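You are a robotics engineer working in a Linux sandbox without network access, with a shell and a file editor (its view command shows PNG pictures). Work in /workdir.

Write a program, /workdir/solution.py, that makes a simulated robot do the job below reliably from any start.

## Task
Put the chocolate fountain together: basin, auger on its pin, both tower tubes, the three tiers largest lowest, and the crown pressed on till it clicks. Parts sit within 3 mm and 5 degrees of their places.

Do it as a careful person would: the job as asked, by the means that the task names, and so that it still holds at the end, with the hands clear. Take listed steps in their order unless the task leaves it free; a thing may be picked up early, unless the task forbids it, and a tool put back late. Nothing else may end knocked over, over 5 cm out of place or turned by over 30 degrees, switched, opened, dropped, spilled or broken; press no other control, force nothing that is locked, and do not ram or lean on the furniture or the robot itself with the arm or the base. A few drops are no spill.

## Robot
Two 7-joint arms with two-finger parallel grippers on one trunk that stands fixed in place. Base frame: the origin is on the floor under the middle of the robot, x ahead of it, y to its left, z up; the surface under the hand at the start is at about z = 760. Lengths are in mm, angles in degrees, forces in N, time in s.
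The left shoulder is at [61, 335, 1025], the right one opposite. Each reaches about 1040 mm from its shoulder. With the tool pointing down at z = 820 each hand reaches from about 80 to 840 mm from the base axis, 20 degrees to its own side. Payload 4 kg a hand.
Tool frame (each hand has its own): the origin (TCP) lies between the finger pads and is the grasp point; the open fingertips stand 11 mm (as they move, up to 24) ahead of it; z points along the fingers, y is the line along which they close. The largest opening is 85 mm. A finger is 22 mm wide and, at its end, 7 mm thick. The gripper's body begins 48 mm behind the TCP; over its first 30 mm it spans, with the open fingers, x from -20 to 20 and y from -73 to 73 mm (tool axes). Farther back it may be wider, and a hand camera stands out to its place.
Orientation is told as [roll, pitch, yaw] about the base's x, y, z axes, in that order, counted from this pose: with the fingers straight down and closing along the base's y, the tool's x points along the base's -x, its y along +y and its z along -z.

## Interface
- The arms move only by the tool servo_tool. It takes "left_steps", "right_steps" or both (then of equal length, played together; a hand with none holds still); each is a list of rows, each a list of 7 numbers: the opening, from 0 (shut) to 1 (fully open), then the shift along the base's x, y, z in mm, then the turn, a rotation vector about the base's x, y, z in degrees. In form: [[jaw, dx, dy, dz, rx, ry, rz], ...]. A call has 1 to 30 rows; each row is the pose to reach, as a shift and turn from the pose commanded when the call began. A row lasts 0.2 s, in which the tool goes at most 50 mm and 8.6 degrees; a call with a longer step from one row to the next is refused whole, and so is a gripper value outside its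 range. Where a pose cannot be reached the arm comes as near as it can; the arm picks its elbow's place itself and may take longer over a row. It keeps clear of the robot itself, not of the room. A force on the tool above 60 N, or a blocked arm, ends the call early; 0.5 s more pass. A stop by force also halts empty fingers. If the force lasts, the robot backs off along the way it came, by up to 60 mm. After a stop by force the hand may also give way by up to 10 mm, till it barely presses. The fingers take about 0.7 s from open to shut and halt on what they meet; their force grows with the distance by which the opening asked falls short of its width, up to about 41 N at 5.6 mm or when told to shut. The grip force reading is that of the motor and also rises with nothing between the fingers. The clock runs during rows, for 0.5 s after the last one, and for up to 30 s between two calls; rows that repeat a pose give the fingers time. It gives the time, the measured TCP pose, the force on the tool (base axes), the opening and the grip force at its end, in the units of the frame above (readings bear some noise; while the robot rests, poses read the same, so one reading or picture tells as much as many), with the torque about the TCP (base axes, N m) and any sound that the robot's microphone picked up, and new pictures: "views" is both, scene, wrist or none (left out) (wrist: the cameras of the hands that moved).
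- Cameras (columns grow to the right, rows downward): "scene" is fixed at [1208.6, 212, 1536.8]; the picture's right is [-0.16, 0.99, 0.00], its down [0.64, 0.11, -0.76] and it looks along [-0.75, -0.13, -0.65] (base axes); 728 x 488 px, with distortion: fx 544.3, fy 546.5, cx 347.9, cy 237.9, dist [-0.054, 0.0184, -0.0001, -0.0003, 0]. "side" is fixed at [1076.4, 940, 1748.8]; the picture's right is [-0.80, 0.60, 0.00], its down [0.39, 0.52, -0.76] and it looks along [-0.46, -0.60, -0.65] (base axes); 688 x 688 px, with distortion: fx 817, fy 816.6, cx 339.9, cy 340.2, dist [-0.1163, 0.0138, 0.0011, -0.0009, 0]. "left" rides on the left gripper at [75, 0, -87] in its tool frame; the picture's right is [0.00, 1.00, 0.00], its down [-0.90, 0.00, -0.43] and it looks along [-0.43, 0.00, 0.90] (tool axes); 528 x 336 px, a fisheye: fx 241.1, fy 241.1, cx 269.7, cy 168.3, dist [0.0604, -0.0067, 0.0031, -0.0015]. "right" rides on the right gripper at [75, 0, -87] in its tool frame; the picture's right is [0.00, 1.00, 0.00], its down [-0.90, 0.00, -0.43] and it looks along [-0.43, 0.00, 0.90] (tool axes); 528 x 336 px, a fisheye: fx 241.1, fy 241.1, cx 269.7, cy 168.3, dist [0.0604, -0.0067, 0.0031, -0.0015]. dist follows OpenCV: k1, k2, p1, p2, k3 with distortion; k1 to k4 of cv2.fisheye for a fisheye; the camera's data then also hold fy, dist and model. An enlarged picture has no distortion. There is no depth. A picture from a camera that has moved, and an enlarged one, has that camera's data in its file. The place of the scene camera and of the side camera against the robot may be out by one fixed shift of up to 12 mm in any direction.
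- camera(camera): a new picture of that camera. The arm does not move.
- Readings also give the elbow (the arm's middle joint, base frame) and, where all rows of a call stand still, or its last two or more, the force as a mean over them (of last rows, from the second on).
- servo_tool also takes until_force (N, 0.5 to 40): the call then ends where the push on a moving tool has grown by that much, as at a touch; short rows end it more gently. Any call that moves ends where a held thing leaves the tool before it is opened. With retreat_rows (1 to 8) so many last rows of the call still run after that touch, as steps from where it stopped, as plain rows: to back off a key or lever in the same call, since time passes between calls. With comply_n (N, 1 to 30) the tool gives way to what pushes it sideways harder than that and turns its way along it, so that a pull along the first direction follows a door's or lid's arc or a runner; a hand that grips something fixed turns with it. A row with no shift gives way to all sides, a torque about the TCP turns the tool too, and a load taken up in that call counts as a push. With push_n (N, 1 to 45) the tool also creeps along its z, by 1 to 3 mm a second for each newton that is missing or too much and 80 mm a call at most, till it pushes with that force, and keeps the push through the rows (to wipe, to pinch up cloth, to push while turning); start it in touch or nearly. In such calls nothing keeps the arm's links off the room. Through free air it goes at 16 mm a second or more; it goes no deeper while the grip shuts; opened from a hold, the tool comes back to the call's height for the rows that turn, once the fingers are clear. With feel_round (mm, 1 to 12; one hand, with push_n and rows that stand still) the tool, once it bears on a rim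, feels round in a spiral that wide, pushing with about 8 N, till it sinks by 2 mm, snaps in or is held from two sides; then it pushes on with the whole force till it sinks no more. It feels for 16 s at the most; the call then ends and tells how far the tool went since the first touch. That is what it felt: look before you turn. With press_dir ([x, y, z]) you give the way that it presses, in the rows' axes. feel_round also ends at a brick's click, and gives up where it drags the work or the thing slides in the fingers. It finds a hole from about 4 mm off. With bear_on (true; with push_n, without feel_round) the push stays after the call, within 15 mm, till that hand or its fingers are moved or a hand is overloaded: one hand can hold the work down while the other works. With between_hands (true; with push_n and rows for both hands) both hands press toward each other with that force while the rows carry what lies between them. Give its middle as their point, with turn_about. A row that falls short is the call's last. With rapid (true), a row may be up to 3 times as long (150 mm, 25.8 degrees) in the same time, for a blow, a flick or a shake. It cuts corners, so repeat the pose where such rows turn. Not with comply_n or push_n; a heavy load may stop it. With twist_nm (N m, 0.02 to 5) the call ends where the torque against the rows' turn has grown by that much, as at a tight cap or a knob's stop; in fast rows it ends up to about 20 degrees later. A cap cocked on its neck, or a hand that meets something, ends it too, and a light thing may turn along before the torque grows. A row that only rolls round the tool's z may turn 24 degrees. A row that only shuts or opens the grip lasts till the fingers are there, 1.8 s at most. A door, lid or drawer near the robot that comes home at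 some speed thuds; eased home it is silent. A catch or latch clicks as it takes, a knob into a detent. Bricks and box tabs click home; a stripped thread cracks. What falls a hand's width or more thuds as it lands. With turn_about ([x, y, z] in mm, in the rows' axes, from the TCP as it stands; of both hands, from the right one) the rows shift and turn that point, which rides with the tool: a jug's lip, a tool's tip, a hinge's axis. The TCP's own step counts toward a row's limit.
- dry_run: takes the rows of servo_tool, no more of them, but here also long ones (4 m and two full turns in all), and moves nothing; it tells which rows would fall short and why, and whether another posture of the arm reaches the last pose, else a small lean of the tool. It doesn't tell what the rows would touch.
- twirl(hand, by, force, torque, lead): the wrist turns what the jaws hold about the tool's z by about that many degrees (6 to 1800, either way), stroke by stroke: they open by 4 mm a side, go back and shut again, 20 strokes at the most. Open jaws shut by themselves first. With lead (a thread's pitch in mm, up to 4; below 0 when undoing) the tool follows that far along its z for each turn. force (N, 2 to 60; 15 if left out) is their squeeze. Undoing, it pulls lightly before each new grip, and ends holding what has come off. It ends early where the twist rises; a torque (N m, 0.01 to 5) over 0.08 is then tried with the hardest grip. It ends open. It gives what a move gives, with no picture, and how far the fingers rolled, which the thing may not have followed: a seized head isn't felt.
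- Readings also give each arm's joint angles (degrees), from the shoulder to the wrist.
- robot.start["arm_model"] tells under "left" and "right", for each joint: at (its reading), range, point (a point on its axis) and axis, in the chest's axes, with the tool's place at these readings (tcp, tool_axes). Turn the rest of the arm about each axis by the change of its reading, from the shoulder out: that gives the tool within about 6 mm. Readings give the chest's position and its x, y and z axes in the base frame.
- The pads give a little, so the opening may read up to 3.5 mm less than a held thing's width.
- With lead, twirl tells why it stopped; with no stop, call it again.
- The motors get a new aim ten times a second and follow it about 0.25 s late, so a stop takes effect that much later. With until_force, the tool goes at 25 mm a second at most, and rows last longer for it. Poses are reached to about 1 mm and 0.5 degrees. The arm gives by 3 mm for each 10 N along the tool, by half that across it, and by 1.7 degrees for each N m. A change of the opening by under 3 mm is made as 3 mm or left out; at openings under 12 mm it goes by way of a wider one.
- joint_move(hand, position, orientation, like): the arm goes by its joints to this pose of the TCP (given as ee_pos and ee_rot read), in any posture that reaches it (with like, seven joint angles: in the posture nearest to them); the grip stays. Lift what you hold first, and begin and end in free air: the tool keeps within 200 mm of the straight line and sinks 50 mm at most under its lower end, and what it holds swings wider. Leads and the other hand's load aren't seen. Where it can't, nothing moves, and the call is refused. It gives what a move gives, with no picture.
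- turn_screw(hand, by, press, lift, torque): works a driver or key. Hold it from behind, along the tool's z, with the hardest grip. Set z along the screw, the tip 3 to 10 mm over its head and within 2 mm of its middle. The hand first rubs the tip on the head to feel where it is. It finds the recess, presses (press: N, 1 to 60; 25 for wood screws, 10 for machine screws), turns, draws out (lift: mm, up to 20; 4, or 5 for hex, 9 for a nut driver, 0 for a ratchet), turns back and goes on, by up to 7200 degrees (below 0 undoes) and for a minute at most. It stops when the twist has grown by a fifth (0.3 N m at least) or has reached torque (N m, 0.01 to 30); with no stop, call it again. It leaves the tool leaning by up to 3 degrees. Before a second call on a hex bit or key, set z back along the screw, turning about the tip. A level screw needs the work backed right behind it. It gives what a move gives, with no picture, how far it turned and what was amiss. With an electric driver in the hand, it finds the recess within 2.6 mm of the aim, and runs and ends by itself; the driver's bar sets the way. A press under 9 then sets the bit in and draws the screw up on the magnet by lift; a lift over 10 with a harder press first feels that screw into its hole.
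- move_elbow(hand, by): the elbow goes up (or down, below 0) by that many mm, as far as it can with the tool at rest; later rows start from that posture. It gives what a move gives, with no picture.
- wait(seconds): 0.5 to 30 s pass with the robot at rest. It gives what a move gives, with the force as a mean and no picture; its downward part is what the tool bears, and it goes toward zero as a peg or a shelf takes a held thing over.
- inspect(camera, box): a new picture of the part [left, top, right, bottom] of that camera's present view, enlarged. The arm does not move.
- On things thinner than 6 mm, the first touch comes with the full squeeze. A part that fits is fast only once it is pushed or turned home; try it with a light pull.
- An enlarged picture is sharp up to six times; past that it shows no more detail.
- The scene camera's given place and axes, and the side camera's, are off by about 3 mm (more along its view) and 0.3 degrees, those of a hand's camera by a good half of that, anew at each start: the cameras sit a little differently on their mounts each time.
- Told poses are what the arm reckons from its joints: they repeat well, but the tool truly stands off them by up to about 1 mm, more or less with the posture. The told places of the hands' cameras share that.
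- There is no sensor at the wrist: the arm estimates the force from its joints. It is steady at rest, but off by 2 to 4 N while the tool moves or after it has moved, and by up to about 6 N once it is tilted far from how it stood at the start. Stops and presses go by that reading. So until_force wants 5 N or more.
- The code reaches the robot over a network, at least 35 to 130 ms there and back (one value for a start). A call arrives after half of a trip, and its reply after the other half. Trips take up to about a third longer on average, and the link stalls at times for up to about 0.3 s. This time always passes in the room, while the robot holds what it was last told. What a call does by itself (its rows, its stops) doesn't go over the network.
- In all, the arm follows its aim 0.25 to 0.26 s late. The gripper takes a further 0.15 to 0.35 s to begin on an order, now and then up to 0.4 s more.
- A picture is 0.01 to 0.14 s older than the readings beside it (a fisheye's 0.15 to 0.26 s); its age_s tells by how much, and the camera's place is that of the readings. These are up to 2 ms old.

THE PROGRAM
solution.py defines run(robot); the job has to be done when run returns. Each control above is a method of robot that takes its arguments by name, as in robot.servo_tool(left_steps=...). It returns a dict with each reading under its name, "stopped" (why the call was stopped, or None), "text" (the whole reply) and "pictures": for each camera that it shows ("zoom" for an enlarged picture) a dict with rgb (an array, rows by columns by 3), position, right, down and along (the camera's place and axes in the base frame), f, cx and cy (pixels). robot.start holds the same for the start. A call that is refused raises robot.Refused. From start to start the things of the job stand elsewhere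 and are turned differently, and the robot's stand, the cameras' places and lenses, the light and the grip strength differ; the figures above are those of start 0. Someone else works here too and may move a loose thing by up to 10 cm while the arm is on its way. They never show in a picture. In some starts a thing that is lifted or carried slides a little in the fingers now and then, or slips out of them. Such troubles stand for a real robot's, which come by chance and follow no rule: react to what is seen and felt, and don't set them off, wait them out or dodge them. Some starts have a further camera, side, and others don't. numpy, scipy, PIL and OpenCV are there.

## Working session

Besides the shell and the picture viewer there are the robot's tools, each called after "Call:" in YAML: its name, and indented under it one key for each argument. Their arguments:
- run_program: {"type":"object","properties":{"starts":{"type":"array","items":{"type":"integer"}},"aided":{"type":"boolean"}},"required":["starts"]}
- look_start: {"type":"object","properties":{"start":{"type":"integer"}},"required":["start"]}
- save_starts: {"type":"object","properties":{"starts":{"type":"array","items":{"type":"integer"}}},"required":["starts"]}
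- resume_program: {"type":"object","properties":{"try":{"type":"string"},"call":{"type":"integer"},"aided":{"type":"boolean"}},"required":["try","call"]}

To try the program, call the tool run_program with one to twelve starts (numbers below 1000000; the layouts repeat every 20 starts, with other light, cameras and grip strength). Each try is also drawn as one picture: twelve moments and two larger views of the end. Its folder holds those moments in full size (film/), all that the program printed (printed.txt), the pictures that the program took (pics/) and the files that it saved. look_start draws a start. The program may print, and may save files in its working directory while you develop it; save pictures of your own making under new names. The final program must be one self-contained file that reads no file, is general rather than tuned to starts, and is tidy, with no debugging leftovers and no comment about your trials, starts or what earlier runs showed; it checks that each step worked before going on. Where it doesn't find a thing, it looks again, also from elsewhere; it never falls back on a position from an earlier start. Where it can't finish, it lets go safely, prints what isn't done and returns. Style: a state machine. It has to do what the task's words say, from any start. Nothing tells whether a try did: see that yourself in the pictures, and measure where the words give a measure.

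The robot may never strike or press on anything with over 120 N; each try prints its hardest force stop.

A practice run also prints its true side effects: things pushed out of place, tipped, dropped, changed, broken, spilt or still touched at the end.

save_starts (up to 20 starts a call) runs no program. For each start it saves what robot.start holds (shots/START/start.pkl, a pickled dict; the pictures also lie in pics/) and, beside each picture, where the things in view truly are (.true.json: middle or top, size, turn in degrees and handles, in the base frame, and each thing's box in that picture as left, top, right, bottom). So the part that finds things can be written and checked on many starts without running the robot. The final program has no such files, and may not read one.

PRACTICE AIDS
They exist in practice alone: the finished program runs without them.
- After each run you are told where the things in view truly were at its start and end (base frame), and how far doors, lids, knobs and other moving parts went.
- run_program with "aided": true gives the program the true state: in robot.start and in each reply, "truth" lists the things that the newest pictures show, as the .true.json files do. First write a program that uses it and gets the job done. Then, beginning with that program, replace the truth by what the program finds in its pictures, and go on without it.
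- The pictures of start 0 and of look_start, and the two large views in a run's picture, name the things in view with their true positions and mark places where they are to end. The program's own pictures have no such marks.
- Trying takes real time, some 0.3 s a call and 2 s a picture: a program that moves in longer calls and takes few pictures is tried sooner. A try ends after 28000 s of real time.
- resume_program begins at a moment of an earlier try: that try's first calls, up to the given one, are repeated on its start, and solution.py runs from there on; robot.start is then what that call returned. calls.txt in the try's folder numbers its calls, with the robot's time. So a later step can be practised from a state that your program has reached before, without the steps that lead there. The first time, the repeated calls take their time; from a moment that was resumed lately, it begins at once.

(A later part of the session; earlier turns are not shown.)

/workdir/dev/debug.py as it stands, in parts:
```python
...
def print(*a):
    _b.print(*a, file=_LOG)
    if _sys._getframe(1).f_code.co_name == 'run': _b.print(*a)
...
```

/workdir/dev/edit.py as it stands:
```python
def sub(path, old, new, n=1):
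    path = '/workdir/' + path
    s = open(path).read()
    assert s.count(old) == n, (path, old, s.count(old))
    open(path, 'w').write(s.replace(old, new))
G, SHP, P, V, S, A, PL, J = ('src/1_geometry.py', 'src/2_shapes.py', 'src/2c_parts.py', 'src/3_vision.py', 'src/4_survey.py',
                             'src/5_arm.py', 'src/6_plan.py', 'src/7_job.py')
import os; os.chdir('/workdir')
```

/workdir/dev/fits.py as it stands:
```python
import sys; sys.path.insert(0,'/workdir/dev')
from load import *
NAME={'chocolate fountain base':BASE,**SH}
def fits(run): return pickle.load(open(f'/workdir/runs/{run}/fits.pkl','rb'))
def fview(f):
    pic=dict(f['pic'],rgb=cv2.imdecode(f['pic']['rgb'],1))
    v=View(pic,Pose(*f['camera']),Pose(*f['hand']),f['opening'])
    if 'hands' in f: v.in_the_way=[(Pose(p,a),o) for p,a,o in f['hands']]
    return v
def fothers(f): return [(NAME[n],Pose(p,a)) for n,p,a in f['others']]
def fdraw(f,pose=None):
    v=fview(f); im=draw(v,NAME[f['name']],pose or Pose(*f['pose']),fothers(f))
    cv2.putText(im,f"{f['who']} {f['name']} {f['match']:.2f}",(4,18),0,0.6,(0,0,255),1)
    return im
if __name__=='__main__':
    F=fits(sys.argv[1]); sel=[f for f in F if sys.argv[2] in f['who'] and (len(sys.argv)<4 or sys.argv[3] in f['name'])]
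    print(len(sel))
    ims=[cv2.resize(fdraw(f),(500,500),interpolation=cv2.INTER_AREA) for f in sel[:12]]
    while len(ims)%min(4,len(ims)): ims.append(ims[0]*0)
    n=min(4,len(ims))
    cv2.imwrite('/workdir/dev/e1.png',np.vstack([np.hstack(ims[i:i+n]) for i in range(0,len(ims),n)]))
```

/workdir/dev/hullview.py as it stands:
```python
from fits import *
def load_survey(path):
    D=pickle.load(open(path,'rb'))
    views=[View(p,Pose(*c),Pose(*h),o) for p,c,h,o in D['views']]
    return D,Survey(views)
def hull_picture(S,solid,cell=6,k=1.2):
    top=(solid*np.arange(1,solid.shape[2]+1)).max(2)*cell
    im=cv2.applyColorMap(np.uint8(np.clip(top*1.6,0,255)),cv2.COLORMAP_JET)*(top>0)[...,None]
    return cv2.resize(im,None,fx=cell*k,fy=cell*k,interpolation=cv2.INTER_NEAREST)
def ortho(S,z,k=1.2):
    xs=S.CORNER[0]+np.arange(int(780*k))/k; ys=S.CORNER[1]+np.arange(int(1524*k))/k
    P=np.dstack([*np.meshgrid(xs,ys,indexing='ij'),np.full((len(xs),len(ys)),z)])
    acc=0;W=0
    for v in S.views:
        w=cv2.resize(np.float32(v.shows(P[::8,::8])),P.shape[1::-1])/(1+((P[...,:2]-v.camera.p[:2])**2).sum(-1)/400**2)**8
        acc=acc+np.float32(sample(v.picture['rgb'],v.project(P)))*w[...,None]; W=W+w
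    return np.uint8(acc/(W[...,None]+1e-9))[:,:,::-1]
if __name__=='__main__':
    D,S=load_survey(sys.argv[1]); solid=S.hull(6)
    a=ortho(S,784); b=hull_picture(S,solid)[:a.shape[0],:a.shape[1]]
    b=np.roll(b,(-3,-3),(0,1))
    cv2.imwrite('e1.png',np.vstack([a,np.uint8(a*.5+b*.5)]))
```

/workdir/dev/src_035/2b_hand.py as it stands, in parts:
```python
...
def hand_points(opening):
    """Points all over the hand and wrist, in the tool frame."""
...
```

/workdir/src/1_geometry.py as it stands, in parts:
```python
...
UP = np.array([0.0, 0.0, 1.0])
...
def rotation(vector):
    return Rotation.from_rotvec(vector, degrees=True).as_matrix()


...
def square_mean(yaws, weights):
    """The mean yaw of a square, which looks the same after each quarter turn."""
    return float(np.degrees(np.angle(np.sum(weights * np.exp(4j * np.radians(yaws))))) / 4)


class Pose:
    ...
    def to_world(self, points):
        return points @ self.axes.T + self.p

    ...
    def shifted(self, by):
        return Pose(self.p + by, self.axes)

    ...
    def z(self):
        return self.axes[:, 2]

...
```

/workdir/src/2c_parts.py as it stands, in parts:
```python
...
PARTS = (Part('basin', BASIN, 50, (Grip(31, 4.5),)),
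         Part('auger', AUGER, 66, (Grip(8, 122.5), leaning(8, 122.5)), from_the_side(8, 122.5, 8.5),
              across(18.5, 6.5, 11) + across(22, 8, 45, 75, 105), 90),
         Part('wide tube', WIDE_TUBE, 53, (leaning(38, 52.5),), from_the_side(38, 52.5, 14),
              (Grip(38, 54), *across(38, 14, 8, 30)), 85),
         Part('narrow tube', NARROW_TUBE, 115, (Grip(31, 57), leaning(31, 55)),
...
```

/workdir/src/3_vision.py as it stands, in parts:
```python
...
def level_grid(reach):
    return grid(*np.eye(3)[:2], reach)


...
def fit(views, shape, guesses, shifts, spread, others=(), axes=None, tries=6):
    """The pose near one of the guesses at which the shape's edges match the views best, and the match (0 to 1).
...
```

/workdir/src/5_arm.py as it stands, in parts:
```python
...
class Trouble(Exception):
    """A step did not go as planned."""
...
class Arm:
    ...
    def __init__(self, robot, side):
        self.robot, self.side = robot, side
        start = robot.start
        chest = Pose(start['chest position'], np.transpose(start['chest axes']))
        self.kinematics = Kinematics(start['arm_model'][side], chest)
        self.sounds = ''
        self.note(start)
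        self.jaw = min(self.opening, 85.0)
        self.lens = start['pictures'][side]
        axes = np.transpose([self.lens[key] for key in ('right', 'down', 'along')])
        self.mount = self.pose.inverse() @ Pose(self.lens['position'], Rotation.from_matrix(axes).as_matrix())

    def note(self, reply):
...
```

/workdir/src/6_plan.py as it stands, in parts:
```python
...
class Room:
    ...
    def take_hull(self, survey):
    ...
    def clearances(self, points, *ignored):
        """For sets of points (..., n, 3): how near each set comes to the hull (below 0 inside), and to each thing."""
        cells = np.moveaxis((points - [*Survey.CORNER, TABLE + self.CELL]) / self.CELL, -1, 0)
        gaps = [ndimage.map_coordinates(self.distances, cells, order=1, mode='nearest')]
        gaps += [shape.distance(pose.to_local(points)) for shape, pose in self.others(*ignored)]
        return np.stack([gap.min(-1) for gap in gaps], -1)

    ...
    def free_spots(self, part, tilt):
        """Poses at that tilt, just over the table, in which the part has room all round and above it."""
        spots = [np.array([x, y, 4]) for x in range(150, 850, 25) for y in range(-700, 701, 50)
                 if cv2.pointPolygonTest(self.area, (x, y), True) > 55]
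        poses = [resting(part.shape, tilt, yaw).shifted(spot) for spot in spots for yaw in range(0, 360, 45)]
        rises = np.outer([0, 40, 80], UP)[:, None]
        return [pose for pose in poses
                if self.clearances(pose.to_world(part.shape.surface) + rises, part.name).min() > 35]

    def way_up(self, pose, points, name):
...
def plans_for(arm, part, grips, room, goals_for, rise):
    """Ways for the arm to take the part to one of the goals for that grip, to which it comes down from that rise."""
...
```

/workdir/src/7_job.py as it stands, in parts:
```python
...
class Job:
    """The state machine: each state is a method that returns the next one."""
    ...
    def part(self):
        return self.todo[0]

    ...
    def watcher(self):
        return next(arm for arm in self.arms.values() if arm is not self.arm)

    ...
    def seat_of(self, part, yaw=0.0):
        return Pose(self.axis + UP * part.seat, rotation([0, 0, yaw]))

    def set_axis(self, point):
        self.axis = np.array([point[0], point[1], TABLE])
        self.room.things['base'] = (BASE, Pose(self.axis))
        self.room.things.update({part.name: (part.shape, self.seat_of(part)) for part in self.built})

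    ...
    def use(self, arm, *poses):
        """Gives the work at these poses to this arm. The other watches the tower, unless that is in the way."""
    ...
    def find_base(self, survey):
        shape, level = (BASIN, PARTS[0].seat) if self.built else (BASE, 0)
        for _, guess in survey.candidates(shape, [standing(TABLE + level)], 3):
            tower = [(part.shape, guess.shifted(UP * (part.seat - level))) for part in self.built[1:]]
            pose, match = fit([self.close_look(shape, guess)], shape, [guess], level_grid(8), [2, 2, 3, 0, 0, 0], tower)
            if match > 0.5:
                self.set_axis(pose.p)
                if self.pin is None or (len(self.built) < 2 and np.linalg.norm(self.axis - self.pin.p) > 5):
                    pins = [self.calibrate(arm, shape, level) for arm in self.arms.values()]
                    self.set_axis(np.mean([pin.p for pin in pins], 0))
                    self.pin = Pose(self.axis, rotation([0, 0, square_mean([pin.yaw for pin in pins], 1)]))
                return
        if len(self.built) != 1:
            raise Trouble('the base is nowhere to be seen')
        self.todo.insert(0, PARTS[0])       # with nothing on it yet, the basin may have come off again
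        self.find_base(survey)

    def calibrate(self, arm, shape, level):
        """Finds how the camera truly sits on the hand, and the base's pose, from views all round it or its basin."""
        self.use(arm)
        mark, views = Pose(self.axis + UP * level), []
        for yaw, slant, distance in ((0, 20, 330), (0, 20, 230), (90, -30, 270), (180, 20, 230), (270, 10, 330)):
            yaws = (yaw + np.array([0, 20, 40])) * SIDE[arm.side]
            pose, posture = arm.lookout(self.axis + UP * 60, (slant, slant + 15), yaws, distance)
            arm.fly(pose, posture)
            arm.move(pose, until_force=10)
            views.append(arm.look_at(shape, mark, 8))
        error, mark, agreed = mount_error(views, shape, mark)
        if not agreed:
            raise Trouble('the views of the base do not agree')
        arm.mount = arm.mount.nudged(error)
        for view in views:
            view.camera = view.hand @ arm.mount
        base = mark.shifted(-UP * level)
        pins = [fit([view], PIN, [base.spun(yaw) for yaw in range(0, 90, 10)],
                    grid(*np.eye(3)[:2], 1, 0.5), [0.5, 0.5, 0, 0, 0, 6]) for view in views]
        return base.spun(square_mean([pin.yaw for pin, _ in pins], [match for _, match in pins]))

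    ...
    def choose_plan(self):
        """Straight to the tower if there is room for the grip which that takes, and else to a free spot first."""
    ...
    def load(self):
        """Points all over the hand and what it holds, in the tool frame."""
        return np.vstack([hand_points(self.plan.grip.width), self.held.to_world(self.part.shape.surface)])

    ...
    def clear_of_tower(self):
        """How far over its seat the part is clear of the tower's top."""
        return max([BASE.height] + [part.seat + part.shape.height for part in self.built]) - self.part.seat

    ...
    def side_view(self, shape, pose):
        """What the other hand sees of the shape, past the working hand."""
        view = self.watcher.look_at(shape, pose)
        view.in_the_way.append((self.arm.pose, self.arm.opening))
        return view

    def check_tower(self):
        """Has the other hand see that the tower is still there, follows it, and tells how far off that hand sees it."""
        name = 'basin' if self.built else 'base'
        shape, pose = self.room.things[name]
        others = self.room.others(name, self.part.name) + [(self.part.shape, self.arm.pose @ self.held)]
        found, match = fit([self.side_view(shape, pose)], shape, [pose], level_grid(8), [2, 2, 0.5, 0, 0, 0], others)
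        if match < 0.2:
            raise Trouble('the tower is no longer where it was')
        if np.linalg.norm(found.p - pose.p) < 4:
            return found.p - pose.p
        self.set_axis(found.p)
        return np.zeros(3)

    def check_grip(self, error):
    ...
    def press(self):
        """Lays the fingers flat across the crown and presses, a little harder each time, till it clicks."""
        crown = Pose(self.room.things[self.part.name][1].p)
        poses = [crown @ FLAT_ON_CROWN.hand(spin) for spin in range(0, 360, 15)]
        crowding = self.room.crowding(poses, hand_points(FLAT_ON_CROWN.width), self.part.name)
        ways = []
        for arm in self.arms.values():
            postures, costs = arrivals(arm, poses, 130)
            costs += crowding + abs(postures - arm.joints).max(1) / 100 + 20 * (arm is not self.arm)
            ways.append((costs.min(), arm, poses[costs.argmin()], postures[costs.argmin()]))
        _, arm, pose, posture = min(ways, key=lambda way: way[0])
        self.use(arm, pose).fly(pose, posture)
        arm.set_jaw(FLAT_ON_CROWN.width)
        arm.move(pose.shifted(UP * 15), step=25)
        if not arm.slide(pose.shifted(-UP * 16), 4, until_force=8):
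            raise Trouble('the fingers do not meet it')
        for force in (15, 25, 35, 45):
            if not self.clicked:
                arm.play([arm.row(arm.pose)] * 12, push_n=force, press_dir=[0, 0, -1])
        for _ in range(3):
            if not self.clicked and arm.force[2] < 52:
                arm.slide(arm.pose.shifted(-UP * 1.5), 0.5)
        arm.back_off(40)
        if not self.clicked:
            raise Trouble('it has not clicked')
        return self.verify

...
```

```bash
cd /workdir; cat dev/t21.py; cat dev/build.sh; ls dev | tr '\n' ' '
```

```text
from hullview import *
import json,time
def truth(s):
    T={}
    for f in glob.glob(f'/workdir/shots/{s}/pics/*.true.json'):
        d=json.load(open(f))
        for t in (d if isinstance(d,list) else d.get('things',d)): T[t['name']]=t
    return T
if not os.path.exists('hull43.npy'):
    D,S=load_survey(sorted(glob.glob('../runs/012_start43/survey*.pkl'))[0])
    R=Room(); R.things={k:(NAME[n],Pose(p,a)) for k,(n,p,a) in D['things'].items()}; R.take_hull(S); np.save('hull43.npy',R.distances<0)
H=np.load('hull43.npy')
NM={id(v):k for k,v in SH.items()}
class Rb: pass
def job(s):
    r=Rb(); r.start=pickle.load(open(f'/workdir/shots/{s}/start.pkl','rb')); J=Job(r); T=truth(s)
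    b=np.array(T['chocolate fountain base']['centre'][:2])
    solid=ndimage.shift(H,[*np.round((b-[455,20])/6),0],order=0)
    pts=np.moveaxis(np.indices(solid.shape),0,-1)*6+[*Survey.CORNER,TABLE+6]
    solid&=~((pts[...,0]<b[0]+115)&(pts[...,1]<b[1]-80))
    st=T.get('drying stand',dict(centre=[b[0]+65,b[1]-220,773],yaw=-90)); loc=Pose(st['centre'],rotation([0,0,st['yaw']])).to_local(pts)
    solid|=(abs(loc[...,0])<92)&(abs(loc[...,1])<30)&(pts[...,2]<790)
    J.set_axis(b)
    for p in PARTS:
        t=T[NM[id(p.shape)]]
        if t['tilt']>30: pose=lying(p.shape,t['yaw']+LY).shifted([*t['centre'][:2],0])
        else: pose=true_pose(t)
        J.room.things[p.name]=(p.shape,pose); solid&=p.shape.distance(pose.to_local(pts))>14
    J.room.distances=np.where(solid,.5-ndimage.distance_transform_edt(solid),ndimage.distance_transform_edt(~solid)-.5)*6
    J.pin=Pose(J.axis); J.room.area=cv2.convexHull(np.float32(np.vstack([pose.to_world(shape.surface)[:, :2] for shape, pose in J.room.others()])))
    return J
LY=0
def play(J,verbose=False):
    out=[]
    while J.todo:
        part=J.part
        try: p=J.choose_plan()
        except Trouble as e: out.append(f'{part.name[:4]} NONE'); p=None
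        if p:
            out.append(f"{part.name[:4]} {p.arm.side[0]}{p.grip.lean:.0f} {p.cramped:.0f}/{p.cost:.0f}"+('ASIDE' if p.aside else ''))
            pose=J.room.things[part.name][1]
            if p.aside: J.room.things[part.name]=(part.shape,p.goal); J.tries+=1; continue
        J.todo.pop(0); J.tries=0; J.set_axis(J.axis)
    return ' | '.join(out)
if __name__=='__main__':
    for s in map(int,sys.argv[1:]):
        t0=time.time(); print(s,play(job(s)),round(time.time()-t0),flush=True)
#!/bin/sh
cd /workdir
export LC_ALL=C
cat src/1_*.py src/2_*.py src/2b*.py src/2c*.py src/[3-7]_*.py > solution.py
[ "$1" = debug ] && cat dev/debug.py >> solution.py
python3 -m py_compile solution.py && wc -l solution.py
a.txt b.txt build.sh cal.png collect.py debug.py drops.py e1.png e2.png e3.png e30.py e31.py e32.py e33.py e34.py e60.py e61.py e62.py e63.py e64.py e65.py e66.py e67.py e_foot.png e_own.png e_side.png edit.py ex1.py ex2.py ex3.py ex4.py ex5.py fallen.py fit1.py fits.py fix21.pkl fix24.pkl fix26.pkl fix28.pkl fix30.pkl fix31.pkl fix35.pkl fix36.pkl flop.py hull43.npy hullview.py last_debug.py lib0.py load.py m_right.png m_scene.png mont.py o0.txt o1.txt press.py press2.py proto.py resume.json resume.py rs.sh src_012 src_018 src_021 src_035 summ.py swingtest.py swingtest2.py swingtest3.py t1.py t10.py t11.py t12.py t13.py t14.py t15.py t16.py t17.py t18.py t19.py t2.py t20.py t21.py t22.py t23.py t24.py t25.py t26.py t27.py t28.py t29.py t3.py t30.py t4.py t40.py t41.py t42.py t43.py t5.py t50.py t6.py t7.py t8.py t9.py 
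```

```bash
cd /workdir; cat > dev/e68.py <<'E'
from edit import *
sub(A, """        self.sounds = ''
        self.note(start)
""", """        self.sounds = ''
        self.squint = np.zeros(3)       # how far off it sees the tower when it watches it from the side
        self.note(start)
""")
sub(J, """                    pins = [self.calibrate(arm, shape, level) for arm in self.arms.values()]
                    self.set_axis(np.mean([pin.p for pin in pins], 0))
                    self.pin = Pose(self.axis, rotation([0, 0, square_mean([pin.yaw for pin in pins], 1)]))
                return
""", """                    self.measure_base(shape, level)
                return
""")
sub(J, """    def calibrate(self, arm, shape, level):
""", """    def measure_base(self, shape, level):
        \"\"\"Finds the axis and the turn of the pin with both hands, and how each sees the axis from the side.\"\"\"
        pins = [self.calibrate(arm, shape, level) for arm in self.arms.values()]
        self.set_axis(np.mean([pin.p for pin in pins], 0))
        for _ in self.arms:
            self.watcher.squint = self.sight_tower()
            self.use(self.watcher)
        self.pin = Pose(self.axis, rotation([0, 0, square_mean([pin.yaw for pin in pins], 1)]))

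    def calibrate(self, arm, shape, level):
""")
sub(J, """    def check_tower(self):
        \"\"\"Has the other hand see that the tower is still there, follows it, and tells how far off that hand sees it.\"\"\"
        name = 'basin' if self.built else 'base'
        shape, pose = self.room.things[name]
        others = self.room.others(name, self.part.name) + [(self.part.shape, self.arm.pose @ self.held)]
        found, match = fit([self.side_view(shape, pose)], shape, [pose], level_grid(8), [2, 2, 0.5, 0, 0, 0], others)
        if match < 0.2:
            raise Trouble('the tower is no longer where it was')
        if np.linalg.norm(found.p - pose.p) < 4:
            return found.p - pose.p
        self.set_axis(found.p)
        return np.zeros(3)
""", """    def sight_tower(self, *in_front):
        \"\"\"How far from its known place the other hand sees the tower.\"\"\"
        name = 'basin' if self.built else 'base'
        shape, pose = self.room.things[name]
        others = [*self.room.others(name, self.part.name), *in_front]
        found, match = fit([self.side_view(shape, pose)], shape, [pose], level_grid(8), [2, 2, 0.5, 0, 0, 0], others)
        if match < 0.2:
            raise Trouble('the tower is no longer where it was')
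        return found.p - pose.p

    def check_tower(self):
        \"\"\"Follows the tower if it has been moved, and tells how far off the other hand sees it.\"\"\"
        error = self.sight_tower((self.part.shape, self.arm.pose @ self.held))
        moved = error - self.watcher.squint
        if np.hypot(*moved[:2]) < 3:
            return error
        self.set_axis(self.axis + moved)
        return self.watcher.squint
""")
E
cp -r src dev/src_037; python dev/e68.py; sed -n 1,5p dev/e67.py
```

```text
from edit import *
sub(V, "def align(traces, place, spread, widths, start=0.0):", "def align(traces, place, spread, widths):")
sub(V, "q, match = start + np.zeros(len(spread)), [np.zeros(1)]", "q, match = np.zeros(len(spread)), [np.zeros(1)]")
s = open('/workdir/' + V).read()
a = s.index('def mount_error')
```

Call:
save_starts:
  starts: [120]

```text
shots/120: start.pkl, pics/000_scene.true.json, pics/000_right.true.json, pics/000_left.true.json, pics/000_side.true.json
```

```bash
cd /workdir; cat > dev/e69.py <<'E'
from edit import *
sub(J, """        for _ in self.arms:
            self.watcher.squint = self.sight_tower()
            self.use(self.watcher)
""", """        for arm in self.arms.values():
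            self.use(arm)
            self.watcher.squint = self.sight_tower()
""")
E
python dev/e69.py; cat dev/hullview.py dev/load.py | head -80
```

```text
from fits import *
def load_survey(path):
    D=pickle.load(open(path,'rb'))
    views=[View(p,Pose(*c),Pose(*h),o) for p,c,h,o in D['views']]
    return D,Survey(views)
def hull_picture(S,solid,cell=6,k=1.2):
    top=(solid*np.arange(1,solid.shape[2]+1)).max(2)*cell
    im=cv2.applyColorMap(np.uint8(np.clip(top*1.6,0,255)),cv2.COLORMAP_JET)*(top>0)[...,None]
    return cv2.resize(im,None,fx=cell*k,fy=cell*k,interpolation=cv2.INTER_NEAREST)
def ortho(S,z,k=1.2):
    xs=S.CORNER[0]+np.arange(int(780*k))/k; ys=S.CORNER[1]+np.arange(int(1524*k))/k
    P=np.dstack([*np.meshgrid(xs,ys,indexing='ij'),np.full((len(xs),len(ys)),z)])
    acc=0;W=0
    for v in S.views:
        w=cv2.resize(np.float32(v.shows(P[::8,::8])),P.shape[1::-1])/(1+((P[...,:2]-v.camera.p[:2])**2).sum(-1)/400**2)**8
        acc=acc+np.float32(sample(v.picture['rgb'],v.project(P)))*w[...,None]; W=W+w
    return np.uint8(acc/(W[...,None]+1e-9))[:,:,::-1]
if __name__=='__main__':
    D,S=load_survey(sys.argv[1]); solid=S.hull(6)
    a=ortho(S,784); b=hull_picture(S,solid)[:a.shape[0],:a.shape[1]]
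    b=np.roll(b,(-3,-3),(0,1))
    cv2.imwrite('e1.png',np.vstack([a,np.uint8(a*.5+b*.5)]))
import pickle,glob,sys,os,numpy as np,cv2
sys.path.insert(0,'/workdir/dev')
from mont import mont
for f in sorted(glob.glob('/workdir/src/*.py')): exec(compile(open(f).read(),f,'exec'),globals())
np.set_printoptions(precision=2,suppress=True,linewidth=160)
STARTS=(21,24,26,28,30,31,35,36)
def data(s): return pickle.load(open(f'/workdir/runs/009_start{s}/data.pkl','rb'))
def told(pic): return Pose(pic['position'],np.stack([pic['right'],pic['down'],pic['along']],1))
def handpose(pos,rot): return Pose(pos,Rotation.from_euler('xyz',rot,degrees=True).as_matrix()@FINGERS_DOWN)
def view_of(r,fix=None):
    H=handpose(r['pos'],r['rot']); C=told(r['pic'])
    if fix is not None: C=H@fix[r['hand']]@H.inverse()@C
    return View(r['pic'],C,H,r['w'])
def draw(view,shape,pose,others=(),im=None,scale=1):
    if im is None: im=cv2.resize(view.picture['rgb'][:,:,::-1].copy(),None,fx=scale,fy=scale,interpolation=cv2.INTER_CUBIC)
    P,_=visible_outline(view,shape,pose,others)
    for u in (view.project(pose.to_world(P))+.5)*scale-.5: cv2.circle(im,(int(u[0]*16),int(u[1]*16)),14,(0,200,0),-1,cv2.LINE_AA,4)
    return im
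SH={'fountain basin':'BASIN','large fountain tier':'LARGE_TIER','medium fountain tier':'MEDIUM_TIER','small fountain tier':'SMALL_TIER','fountain crown':'CROWN','wide tower tube':'WIDE_TUBE','narrow tower tube':'NARROW_TUBE','auger':'AUGER'}
SH={k:globals()[v] for k,v in SH.items() if v in globals()}
CAM=Pose([75,0,-87])
def calib(s):
    f=f'/workdir/dev/fix{s}.pkl'
    if os.path.exists(f): return {h:Pose(*v) for h,v in pickle.load(open(f,'rb')).items()}
    D=data(s); B=np.array(D['T']['chocolate fountain base']['centre']); B[2]=760; out={}
    for h in SIDE:
        views=[view_of(r) for r in D['calib'] if r['hand']==h]; pose=Pose(B)
        def place(q,v): return v.hand@CAM.nudged(q[:6]).inverse().inverse().inverse().inverse()@Pose([0,0,0]) if 0 else v.hand@CAM@CAM.nudged(q[:6]).inverse()@v.hand.inverse()@pose.shifted(q[6:9])
        q,m=align([(v,*visible_outline(v,BASE,pose)) for v in views],place,[2,2,2,.2,.2,.2,3,3,.3],(3,3,3,2,2,2)+FINE)
        out[h]=CAM.nudged(q[:6])@CAM.inverse(); print(s,h,q,m)
    pickle.dump({h:(v.p,v.axes) for h,v in out.items()},open(f,'wb')); return out
def true_pose(t):
    return Pose([*t['centre'][:2],t['foot_top_z'][0]],rotation([0,0,t['yaw']]))
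```

```bash
cd /workdir/dev; cat > t51.py <<'E'
from hullview import *
import json
class Rb: pass
def job(run, first, n, s, todo):
    r=Rb(); r.start=pickle.load(open(f'/workdir/shots/{s}/start.pkl','rb')); J=Job(r)
    for k in (first, n):
        D,S=load_survey(f'../runs/{run}/survey{k}.pkl')
        J.room.things={k:(NAME[nm],Pose(p,a)) for k,(nm,p,a) in D['things'].items()}; J.room.take_hull(S)
    J.todo=list(PARTS[todo:]); J.axis=J.room.things['base'][1].p; J.pin=Pose(J.axis)
    return J
if __name__=='__main__':
  for n in (441,559,678,789):
    J=job('037_start120',135,n,120,1); part=J.part; pose=J.room.things[part.name][1]
    print(n,'foot',pose.p,'z',pose.z)
    seats=[J.seat_of(part,y) for y in range(0,360,90)]
    for arm in J.arms.values():
        for p in plans_for(arm,part,part.side_grips,J.room,lambda h:seats,J.clear_of_tower()+25):
            pick=pose@p.hand
            print('  ',arm.side,p.grip.lean,round(p.cramped),round(p.cost),J.room.clearances(pick.to_world(hand_points(p.opening)),part.name).round(), J.room.clearances(pick.shifted(-70*pick.z).to_world(hand_points(85)),part.name).round())
    print(list(J.room.things))
E
python t51.py; cat ../shots/120/pics/000_scene.true.json | python -c "
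import json,sys
d=json.load(sys.stdin)
for t in (d if isinstance(d,list) else d.get('things',d)): print(t['name'],t['centre'],t.get('yaw'))"; python hullview.py ../runs/037_start120/survey559.pkl
```

```text
441 foot [559.88  20.52 770.05] z [-0.49 -0.87  0.05]
   left 60 363 373 [16. 77. 67.  0. 79. 45. 78. 80.  0.] [ 44.  90.  78.  11.  82.  79. 105. 112.  49.]
   left 60 361 380 [22. 76. 70.  0. 79. 44. 78. 79.  0.] [ 64.  86.  78.  15.  82.  79.  99. 103.  38.]
   left 75 361 387 [19. 71. 48.  0. 79. 78. 78. 79.  0.] [ 57.  88.  72.  25.  82.  80. 102. 107.  36.]
   left 75 369 377 [10. 73. 55.  0. 79. 78. 78. 80.  0.] [ 39.  94.  72.  13.  82.  79. 109. 117.  50.]
   left 90 366 403 [12. 56. 22.  0. 79. 78. 78. 79.  0.] [ 44.  74.  47.  24.  82.  95. 102. 107.  34.]
   left 90 384 414 [ 3. 62. 29.  0. 79. 78. 78. 79.  0.] [ 27.  82.  51.  19.  82.  92. 109. 117.  49.]
   left -60 363 375 [16. 77. 67.  0. 79. 75. 78. 80.  0.] [ 44.  90.  78.  11.  82.  79. 105. 112.  49.]
   left -60 361 383 [22. 76. 69.  0. 79. 76. 78. 79.  0.] [ 64.  86.  78.  15.  82.  79.  99. 103.  38.]
   left -75 361 381 [19. 71. 44.  0. 79. 78. 78. 79.  0.] [ 57.  88.  72.  25.  82.  82. 102. 107.  36.]
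   left -75 369 377 [10. 73. 55.  0. 79. 78. 78. 80.  0.] [ 39.  94.  72.  13.  82.  79. 109. 117.  50.]
   right 60 363 375 [16. 77. 67.  0. 79. 45. 78. 80.  0.] [ 44.  90.  78.  11.  82.  79. 105. 112.  49.]
   right 60 361 375 [22. 76. 70.  0. 79. 44. 78. 79.  0.] [ 64.  86.  78.  15.  82.  79.  99. 103.  38.]
   right 60 427 441 [-2. 77. 67.  0. 79. 40. 78. 79.  0.] [ 23.  86.  78.  19.  79.  79.  79. 103.  60.]
   right 75 369 377 [10. 73. 55.  0. 79. 78. 78. 80.  0.] [ 39.  94.  72.  13.  82.  79. 109. 117.  50.]
   right 75 361 381 [19. 71. 48.  0. 79. 78. 78. 79.  0.] [ 57.  88.  72.  25.  82.  80. 102. 107.  36.]
   right 75 438 453 [-6. 77. 58.  0. 79. 74. 78. 79.  0.] [ 18.  88.  78.  19.  82.  79.  79. 107.  60.]
   right 90 366 389 [12. 56. 22.  0. 79. 78. 78. 79.  0.] [ 44.  74.  47.  24.  82.  95. 102. 107.  34.]
   right -60 363 375 [16. 77. 67.  0. 79. 75. 78. 80.  0.] [ 44.  90.  78.  11.  82.  79. 105. 112.  49.]
   right -60 361 376 [22. 76. 69.  0. 79. 76. 78. 79.  0.] [ 64.  86.  78.  15.  82.  79.  99. 103.  38.]
   right -60 427 441 [-2. 77. 67.  0. 79. 71. 78. 79.  0.] [ 23.  86.  78.  19.  79.  79.  79. 103.  60.]
   right -75 361 376 [19. 71. 44.  0. 79. 78. 78. 79.  0.] [ 57.  88.  72.  25.  82.  82. 102. 107.  36.]
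   right -75 369 376 [10. 73. 55.  0. 79. 78. 78. 80.  0.] [ 39.  94.  72.  13.  82.  79. 109. 117.  50.]
   right -75 438 452 [-6. 77. 58.  0. 79. 78. 78. 79.  0.] [ 18.  88.  78.  19.  82.  80.  79. 107.  60.]
['base', 'basin', 'wide tube', 'narrow tube', 'crown', 'small tier', 'large tier', 'medium tier', 'auger']
559 foot [592.16 297.55 772.69] z [-0.71 -0.7  -0.01]
   left 60 360 373 [99.  0.  0. 79. 79. 78. 79. 78. 79.] [102.  24.   0.  83.  82. 102. 107.  95. 107.]
   left 75 192 209 [78.  8.  0. 79. 79. 78. 79. 78. 79.] [ 73.  36.   0.  83.  82. 106. 113.  99. 113.]
   left 90 178 217 [57. 19.  1. 79. 79. 78. 79. 78. 79.] [ 41.  48.   8.  84.  82. 107. 115. 101. 115.]
   left -60 360 375 [85.  0.  0. 79. 79. 78. 79. 78. 79.] [102.  24.   0.  83.  82. 102. 107.  95. 107.]
   left -75 192 213 [59.  8.  0. 79. 79. 78. 79. 78. 79.] [ 73.  36.   0.  83.  82. 106. 113.  99. 113.]
   right 60 360 380 [99.  0.  0. 79. 79. 78. 79. 78. 79.] [102.  24.   0.  83.  82. 102. 107.  95. 107.]
   right 75 192 247 [78.  8.  0. 79. 79. 78. 79. 78. 79.] [ 73.  36.   0.  83.  82. 106. 113.  99. 113.]
   right 90 178 246 [57. 19.  1. 79. 79. 78. 79. 78. 79.] [ 41.  48.   8.  84.  82. 107. 115. 101. 115.]
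   right -60 360 371 [85.  0.  0. 79. 79. 78. 79. 78. 79.] [102.  24.   0.  83.  82. 102. 107.  95. 107.]
   right -75 192 203 [59.  8.  0. 79. 79. 78. 79. 78. 79.] [ 73.  36.   0.  83.  82. 106. 113.  99. 113.]
['base', 'basin', 'wide tube', 'narrow tube', 'small tier', 'large tier', 'crown', 'medium tier', 'auger']
678 foot [603.02 294.3  770.92] z [-0.71 -0.7   0.02]
   left 60 272 312 [-2.  2.  0. 79. 79. 79. 78. 78. 79.] [ 64.  27.   1.  83.  82. 109.  96. 103. 108.]
   left 75 256 317 [-0. 10.  0. 79. 79. 79. 78. 78. 79.] [ 59.  39.   0.  84.  82. 114. 101. 106. 115.]
   left 90 248 345 [-3. 22.  0. 79. 79. 79. 78. 78. 79.] [ 24.  50.  11.  84.  82. 115. 102. 107. 116.]
   left -60 272 313 [-2.  2.  0. 79. 79. 79. 78. 78. 79.] [ 64.  27.   1.  83.  82. 109.  96. 103. 108.]
   left -75 256 316 [-0. 10.  0. 79. 79. 79. 78. 78. 79.] [ 37.  39.   0.  84.  82. 114. 101. 106. 115.]
   right 60 272 294 [-2.  2.  0. 79. 79. 79. 78. 78. 79.] [ 64.  27.   1.  83.  82. 109.  96. 103. 108.]
   right 75 256 308 [-0. 10.  0. 79. 79. 79. 78. 78. 79.] [ 59.  39.   0.  84.  82. 114. 101. 106. 115.]
   right -60 272 286 [-2.  2.  0. 79. 79. 79. 78. 78. 79.] [ 64.  27.   1.  83.  82. 109.  96. 103. 108.]
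   right -75 256 270 [-0. 10.  0. 79. 79. 79. 78. 78. 79.] [ 37.  39.   0.  84.  82. 114. 101. 106. 115.]
['base', 'basin', 'wide tube', 'narrow tube', 'large tier', 'crown', 'small tier', 'medium tier', 'auger']
789 foot [596.12 294.41 771.38] z [-1.    0.01 -0.  ]
   left 75 0 11 [129.  79.  78.  79.  78.  79.  78.  79.  79.] [151.  91.  78.  83. 100.  82. 106. 113. 113.]
   left 90 0 25 [98. 79. 78. 79. 78. 79. 78. 79. 79.] [104.  92.  78.  84. 102.  82. 107. 115. 115.]
   left -75 0 16 [91. 79. 78. 79. 78. 79. 78. 79. 79.] [122.  91.  78.  83. 100.  82. 106. 113. 113.]
   right 60 0 35 [158.  79.  78.  79.  78.  79.  78.  79.  79.] [189.  88.  78.  83.  95.  82. 102. 107. 108.]
   right -60 0 36 [125.  79.  78.  79.  78.  79.  78.  79.  79.] [170.  88.  78.  83.  95.  82. 102. 107. 108.]
   right -75 0 36 [91. 79. 78. 79. 78. 79. 78. 79. 79.] [122.  91.  78.  83. 100.  82. 106. 113. 113.]
['base', 'basin', 'wide tube', 'crown', 'narrow tube', 'small tier', 'large tier', 'medium tier', 'auger']
fountain basin [534.0, 308.0, 778.0] -83.0
auger [568.0, -77.0, 842.0] -85.0
wide tower tube [520.0, -178.0, 798.0] -122.0
large fountain tier [565.0, 526.0, 779.0] -62.0
narrow tower tube [503.0, -376.0, 804.0] 84.0
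medium fountain tier [463.0, -74.0, 780.0] -86.0
small fountain tier [572.0, -293.0, 777.0] -89.0
fountain crown [425.0, -242.0, 771.0] -155.0
chocolate fountain base [505.0, 70.0, 802.0] -90.0
spray bottle trigger [728.0, -358.0, 985.0] None
spray bottle [710.0, -390.0, 895.0] -120.0
drying stand [573.0, -136.0, 773.0] -85.0
brown tape roll [695.0, -20.0, 772.0] 110.0
turntable plate [762.0, 220.0, 871.0] None
cake turntable [762.0, 220.0, 807.0] 90.0
clear tape roll [710.0, -150.0, 772.0] 110.0Traceback (most recent call last):
  File "/workdir/dev/hullview.py", line 22, in <module>
    cv2.imwrite('e1.png',np.vstack([a,np.uint8(a*.5+b*.5)]))
                                               ~~~~^~~~~
ValueError: operands could not be broadcast together with shapes (936,1828,3) (346,936,3) 
```

View /workdir/dev/e1.png

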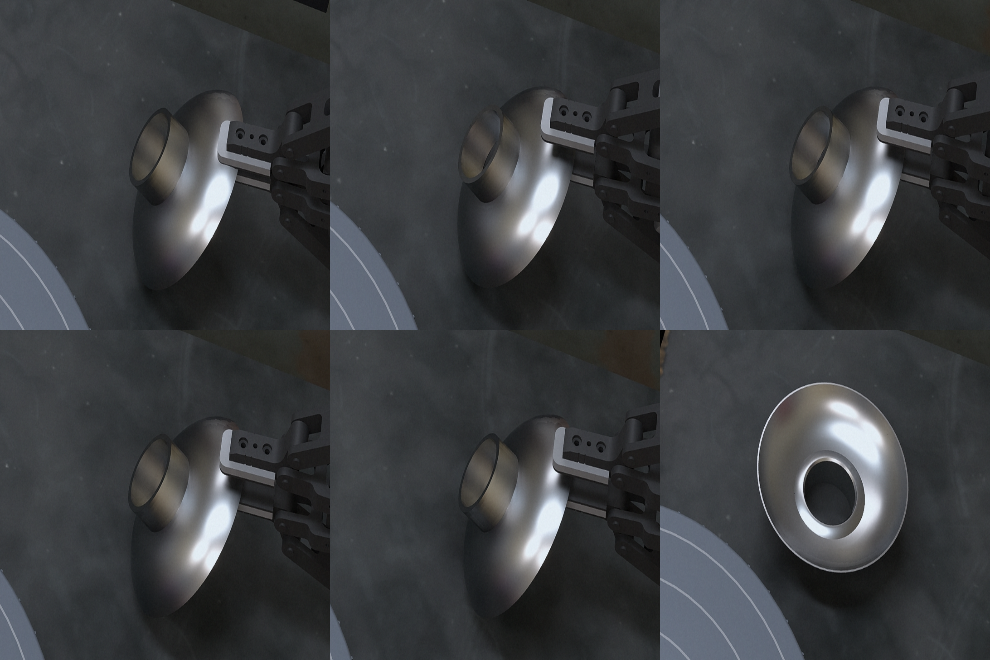

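```bash
cd /workdir; cat > dev/e70.py <<'E'
from edit import *
sub(PL, '''        """Poses at that tilt, just over the table, in which the part has room all round and above it."""
        spots =''', '''        """Poses at that tilt, just over the table, with room all round and above the part, and beyond its top end."""
        def room_at(pose):
            shifts = np.array([0 * UP, 40 * UP, 80 * UP, 50 * UP + 60 * pose.z])
            return self.clearances(pose.to_world(part.shape.surface) + shifts[:, None], part.name).min()

        spots =''')
sub(PL, '''        rises = np.outer([0, 40, 80], UP)[:, None]
        return [pose for pose in poses
                if self.clearances(pose.to_world(part.shape.surface) + rises, part.name).min() > 35]
''', '''        return [pose for pose in poses if room_at(pose) > 35]
''')
E
python dev/e70.py; cd dev; cat > t52.py <<'E'
from t51 import *
import time
for n in (336,441,559,678):
    J=job('037_start120',135,n,120,1); part=J.part; out=[]
    print(n, [len(J.room.free_spots(p,p.tipping)) for p in PARTS[1:]])
    for _ in range(4):
        t0=time.time(); p=J.choose_plan(); out.append(f"{p.arm.side[0]}{p.grip.lean:.0f} {p.cramped:.0f}/{p.cost:.0f} {time.time()-t0:.0f}s"+(f' ASIDE {p.goal.p.round()} {p.goal.z.round(1)}' if p.aside else ''))
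        if not p.aside: break
        J.room.things[part.name]=(part.shape,p.goal.shifted(-4*UP))
    print(n,out)
E
python t52.py; python t21.py 14 0 1 2 3 2>&1 | tail
```

```text
336 [23, 28, 29, 39, 33, 37, 43]
336 ['r-60 244/250 7s']
441 [35, 35, 38, 43, 36, 45, 54]
441 ['l90 277/289 13s ASIDE [574. 349. 776.] [-0.7 -0.7  0. ]', 'l-75 0/13 3s']
559 [36, 10, 10, 26, 17, 21, 28]
559 ['l90 1/5 10s ASIDE [599. 349. 776.] [-0.7 -0.7  0. ]', 'l75 0/18 3s']
678 [25, 14, 13, 29, 21, 24, 32]
678 ['l90 73/77 10s ASIDE [595. 300. 776.] [-1.  0.  0.]', 'l75 0/63 3s']
14 basi l0 0/24 | auge r0 0/6 | wide r0 95/114ASIDE | wide l45 0/16 | narr r0 0/21 | larg l45 0/51 | medi r45 0/28 | smal r0 0/29 | crow r0 0/15 19
0 basi l0 0/23 | auge r0 0/5 | wide r45 0/18 | narr r0 0/21 | larg l45 0/50 | medi r45 0/28 | smal r0 0/31 | crow r0 0/12 14
1 basi l0 0/23 | auge r0 0/5 | wide r45 0/18 | narr r0 0/18 | larg l45 0/50 | medi r45 0/28 | smal r0 0/30 | crow r0 0/15 14
2 basi l0 0/22 | auge r0 0/5 | wide r45 0/21 | narr r0 0/19 | larg l45 0/50 | medi r45 0/29 | smal r0 0/30 | crow r0 0/15 12
3 basi l0 0/23 | auge r0 0/5 | wide r45 0/20 | narr r0 0/20 | larg l45 0/52 | medi r45 0/28 | smal r0 0/30 | crow r0 0/14 10
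```

```bash
cd /workdir; sh dev/build.sh debug; awk 'length>120' src/*.py | wc -l
```

```text
1803 solution.py
0
```

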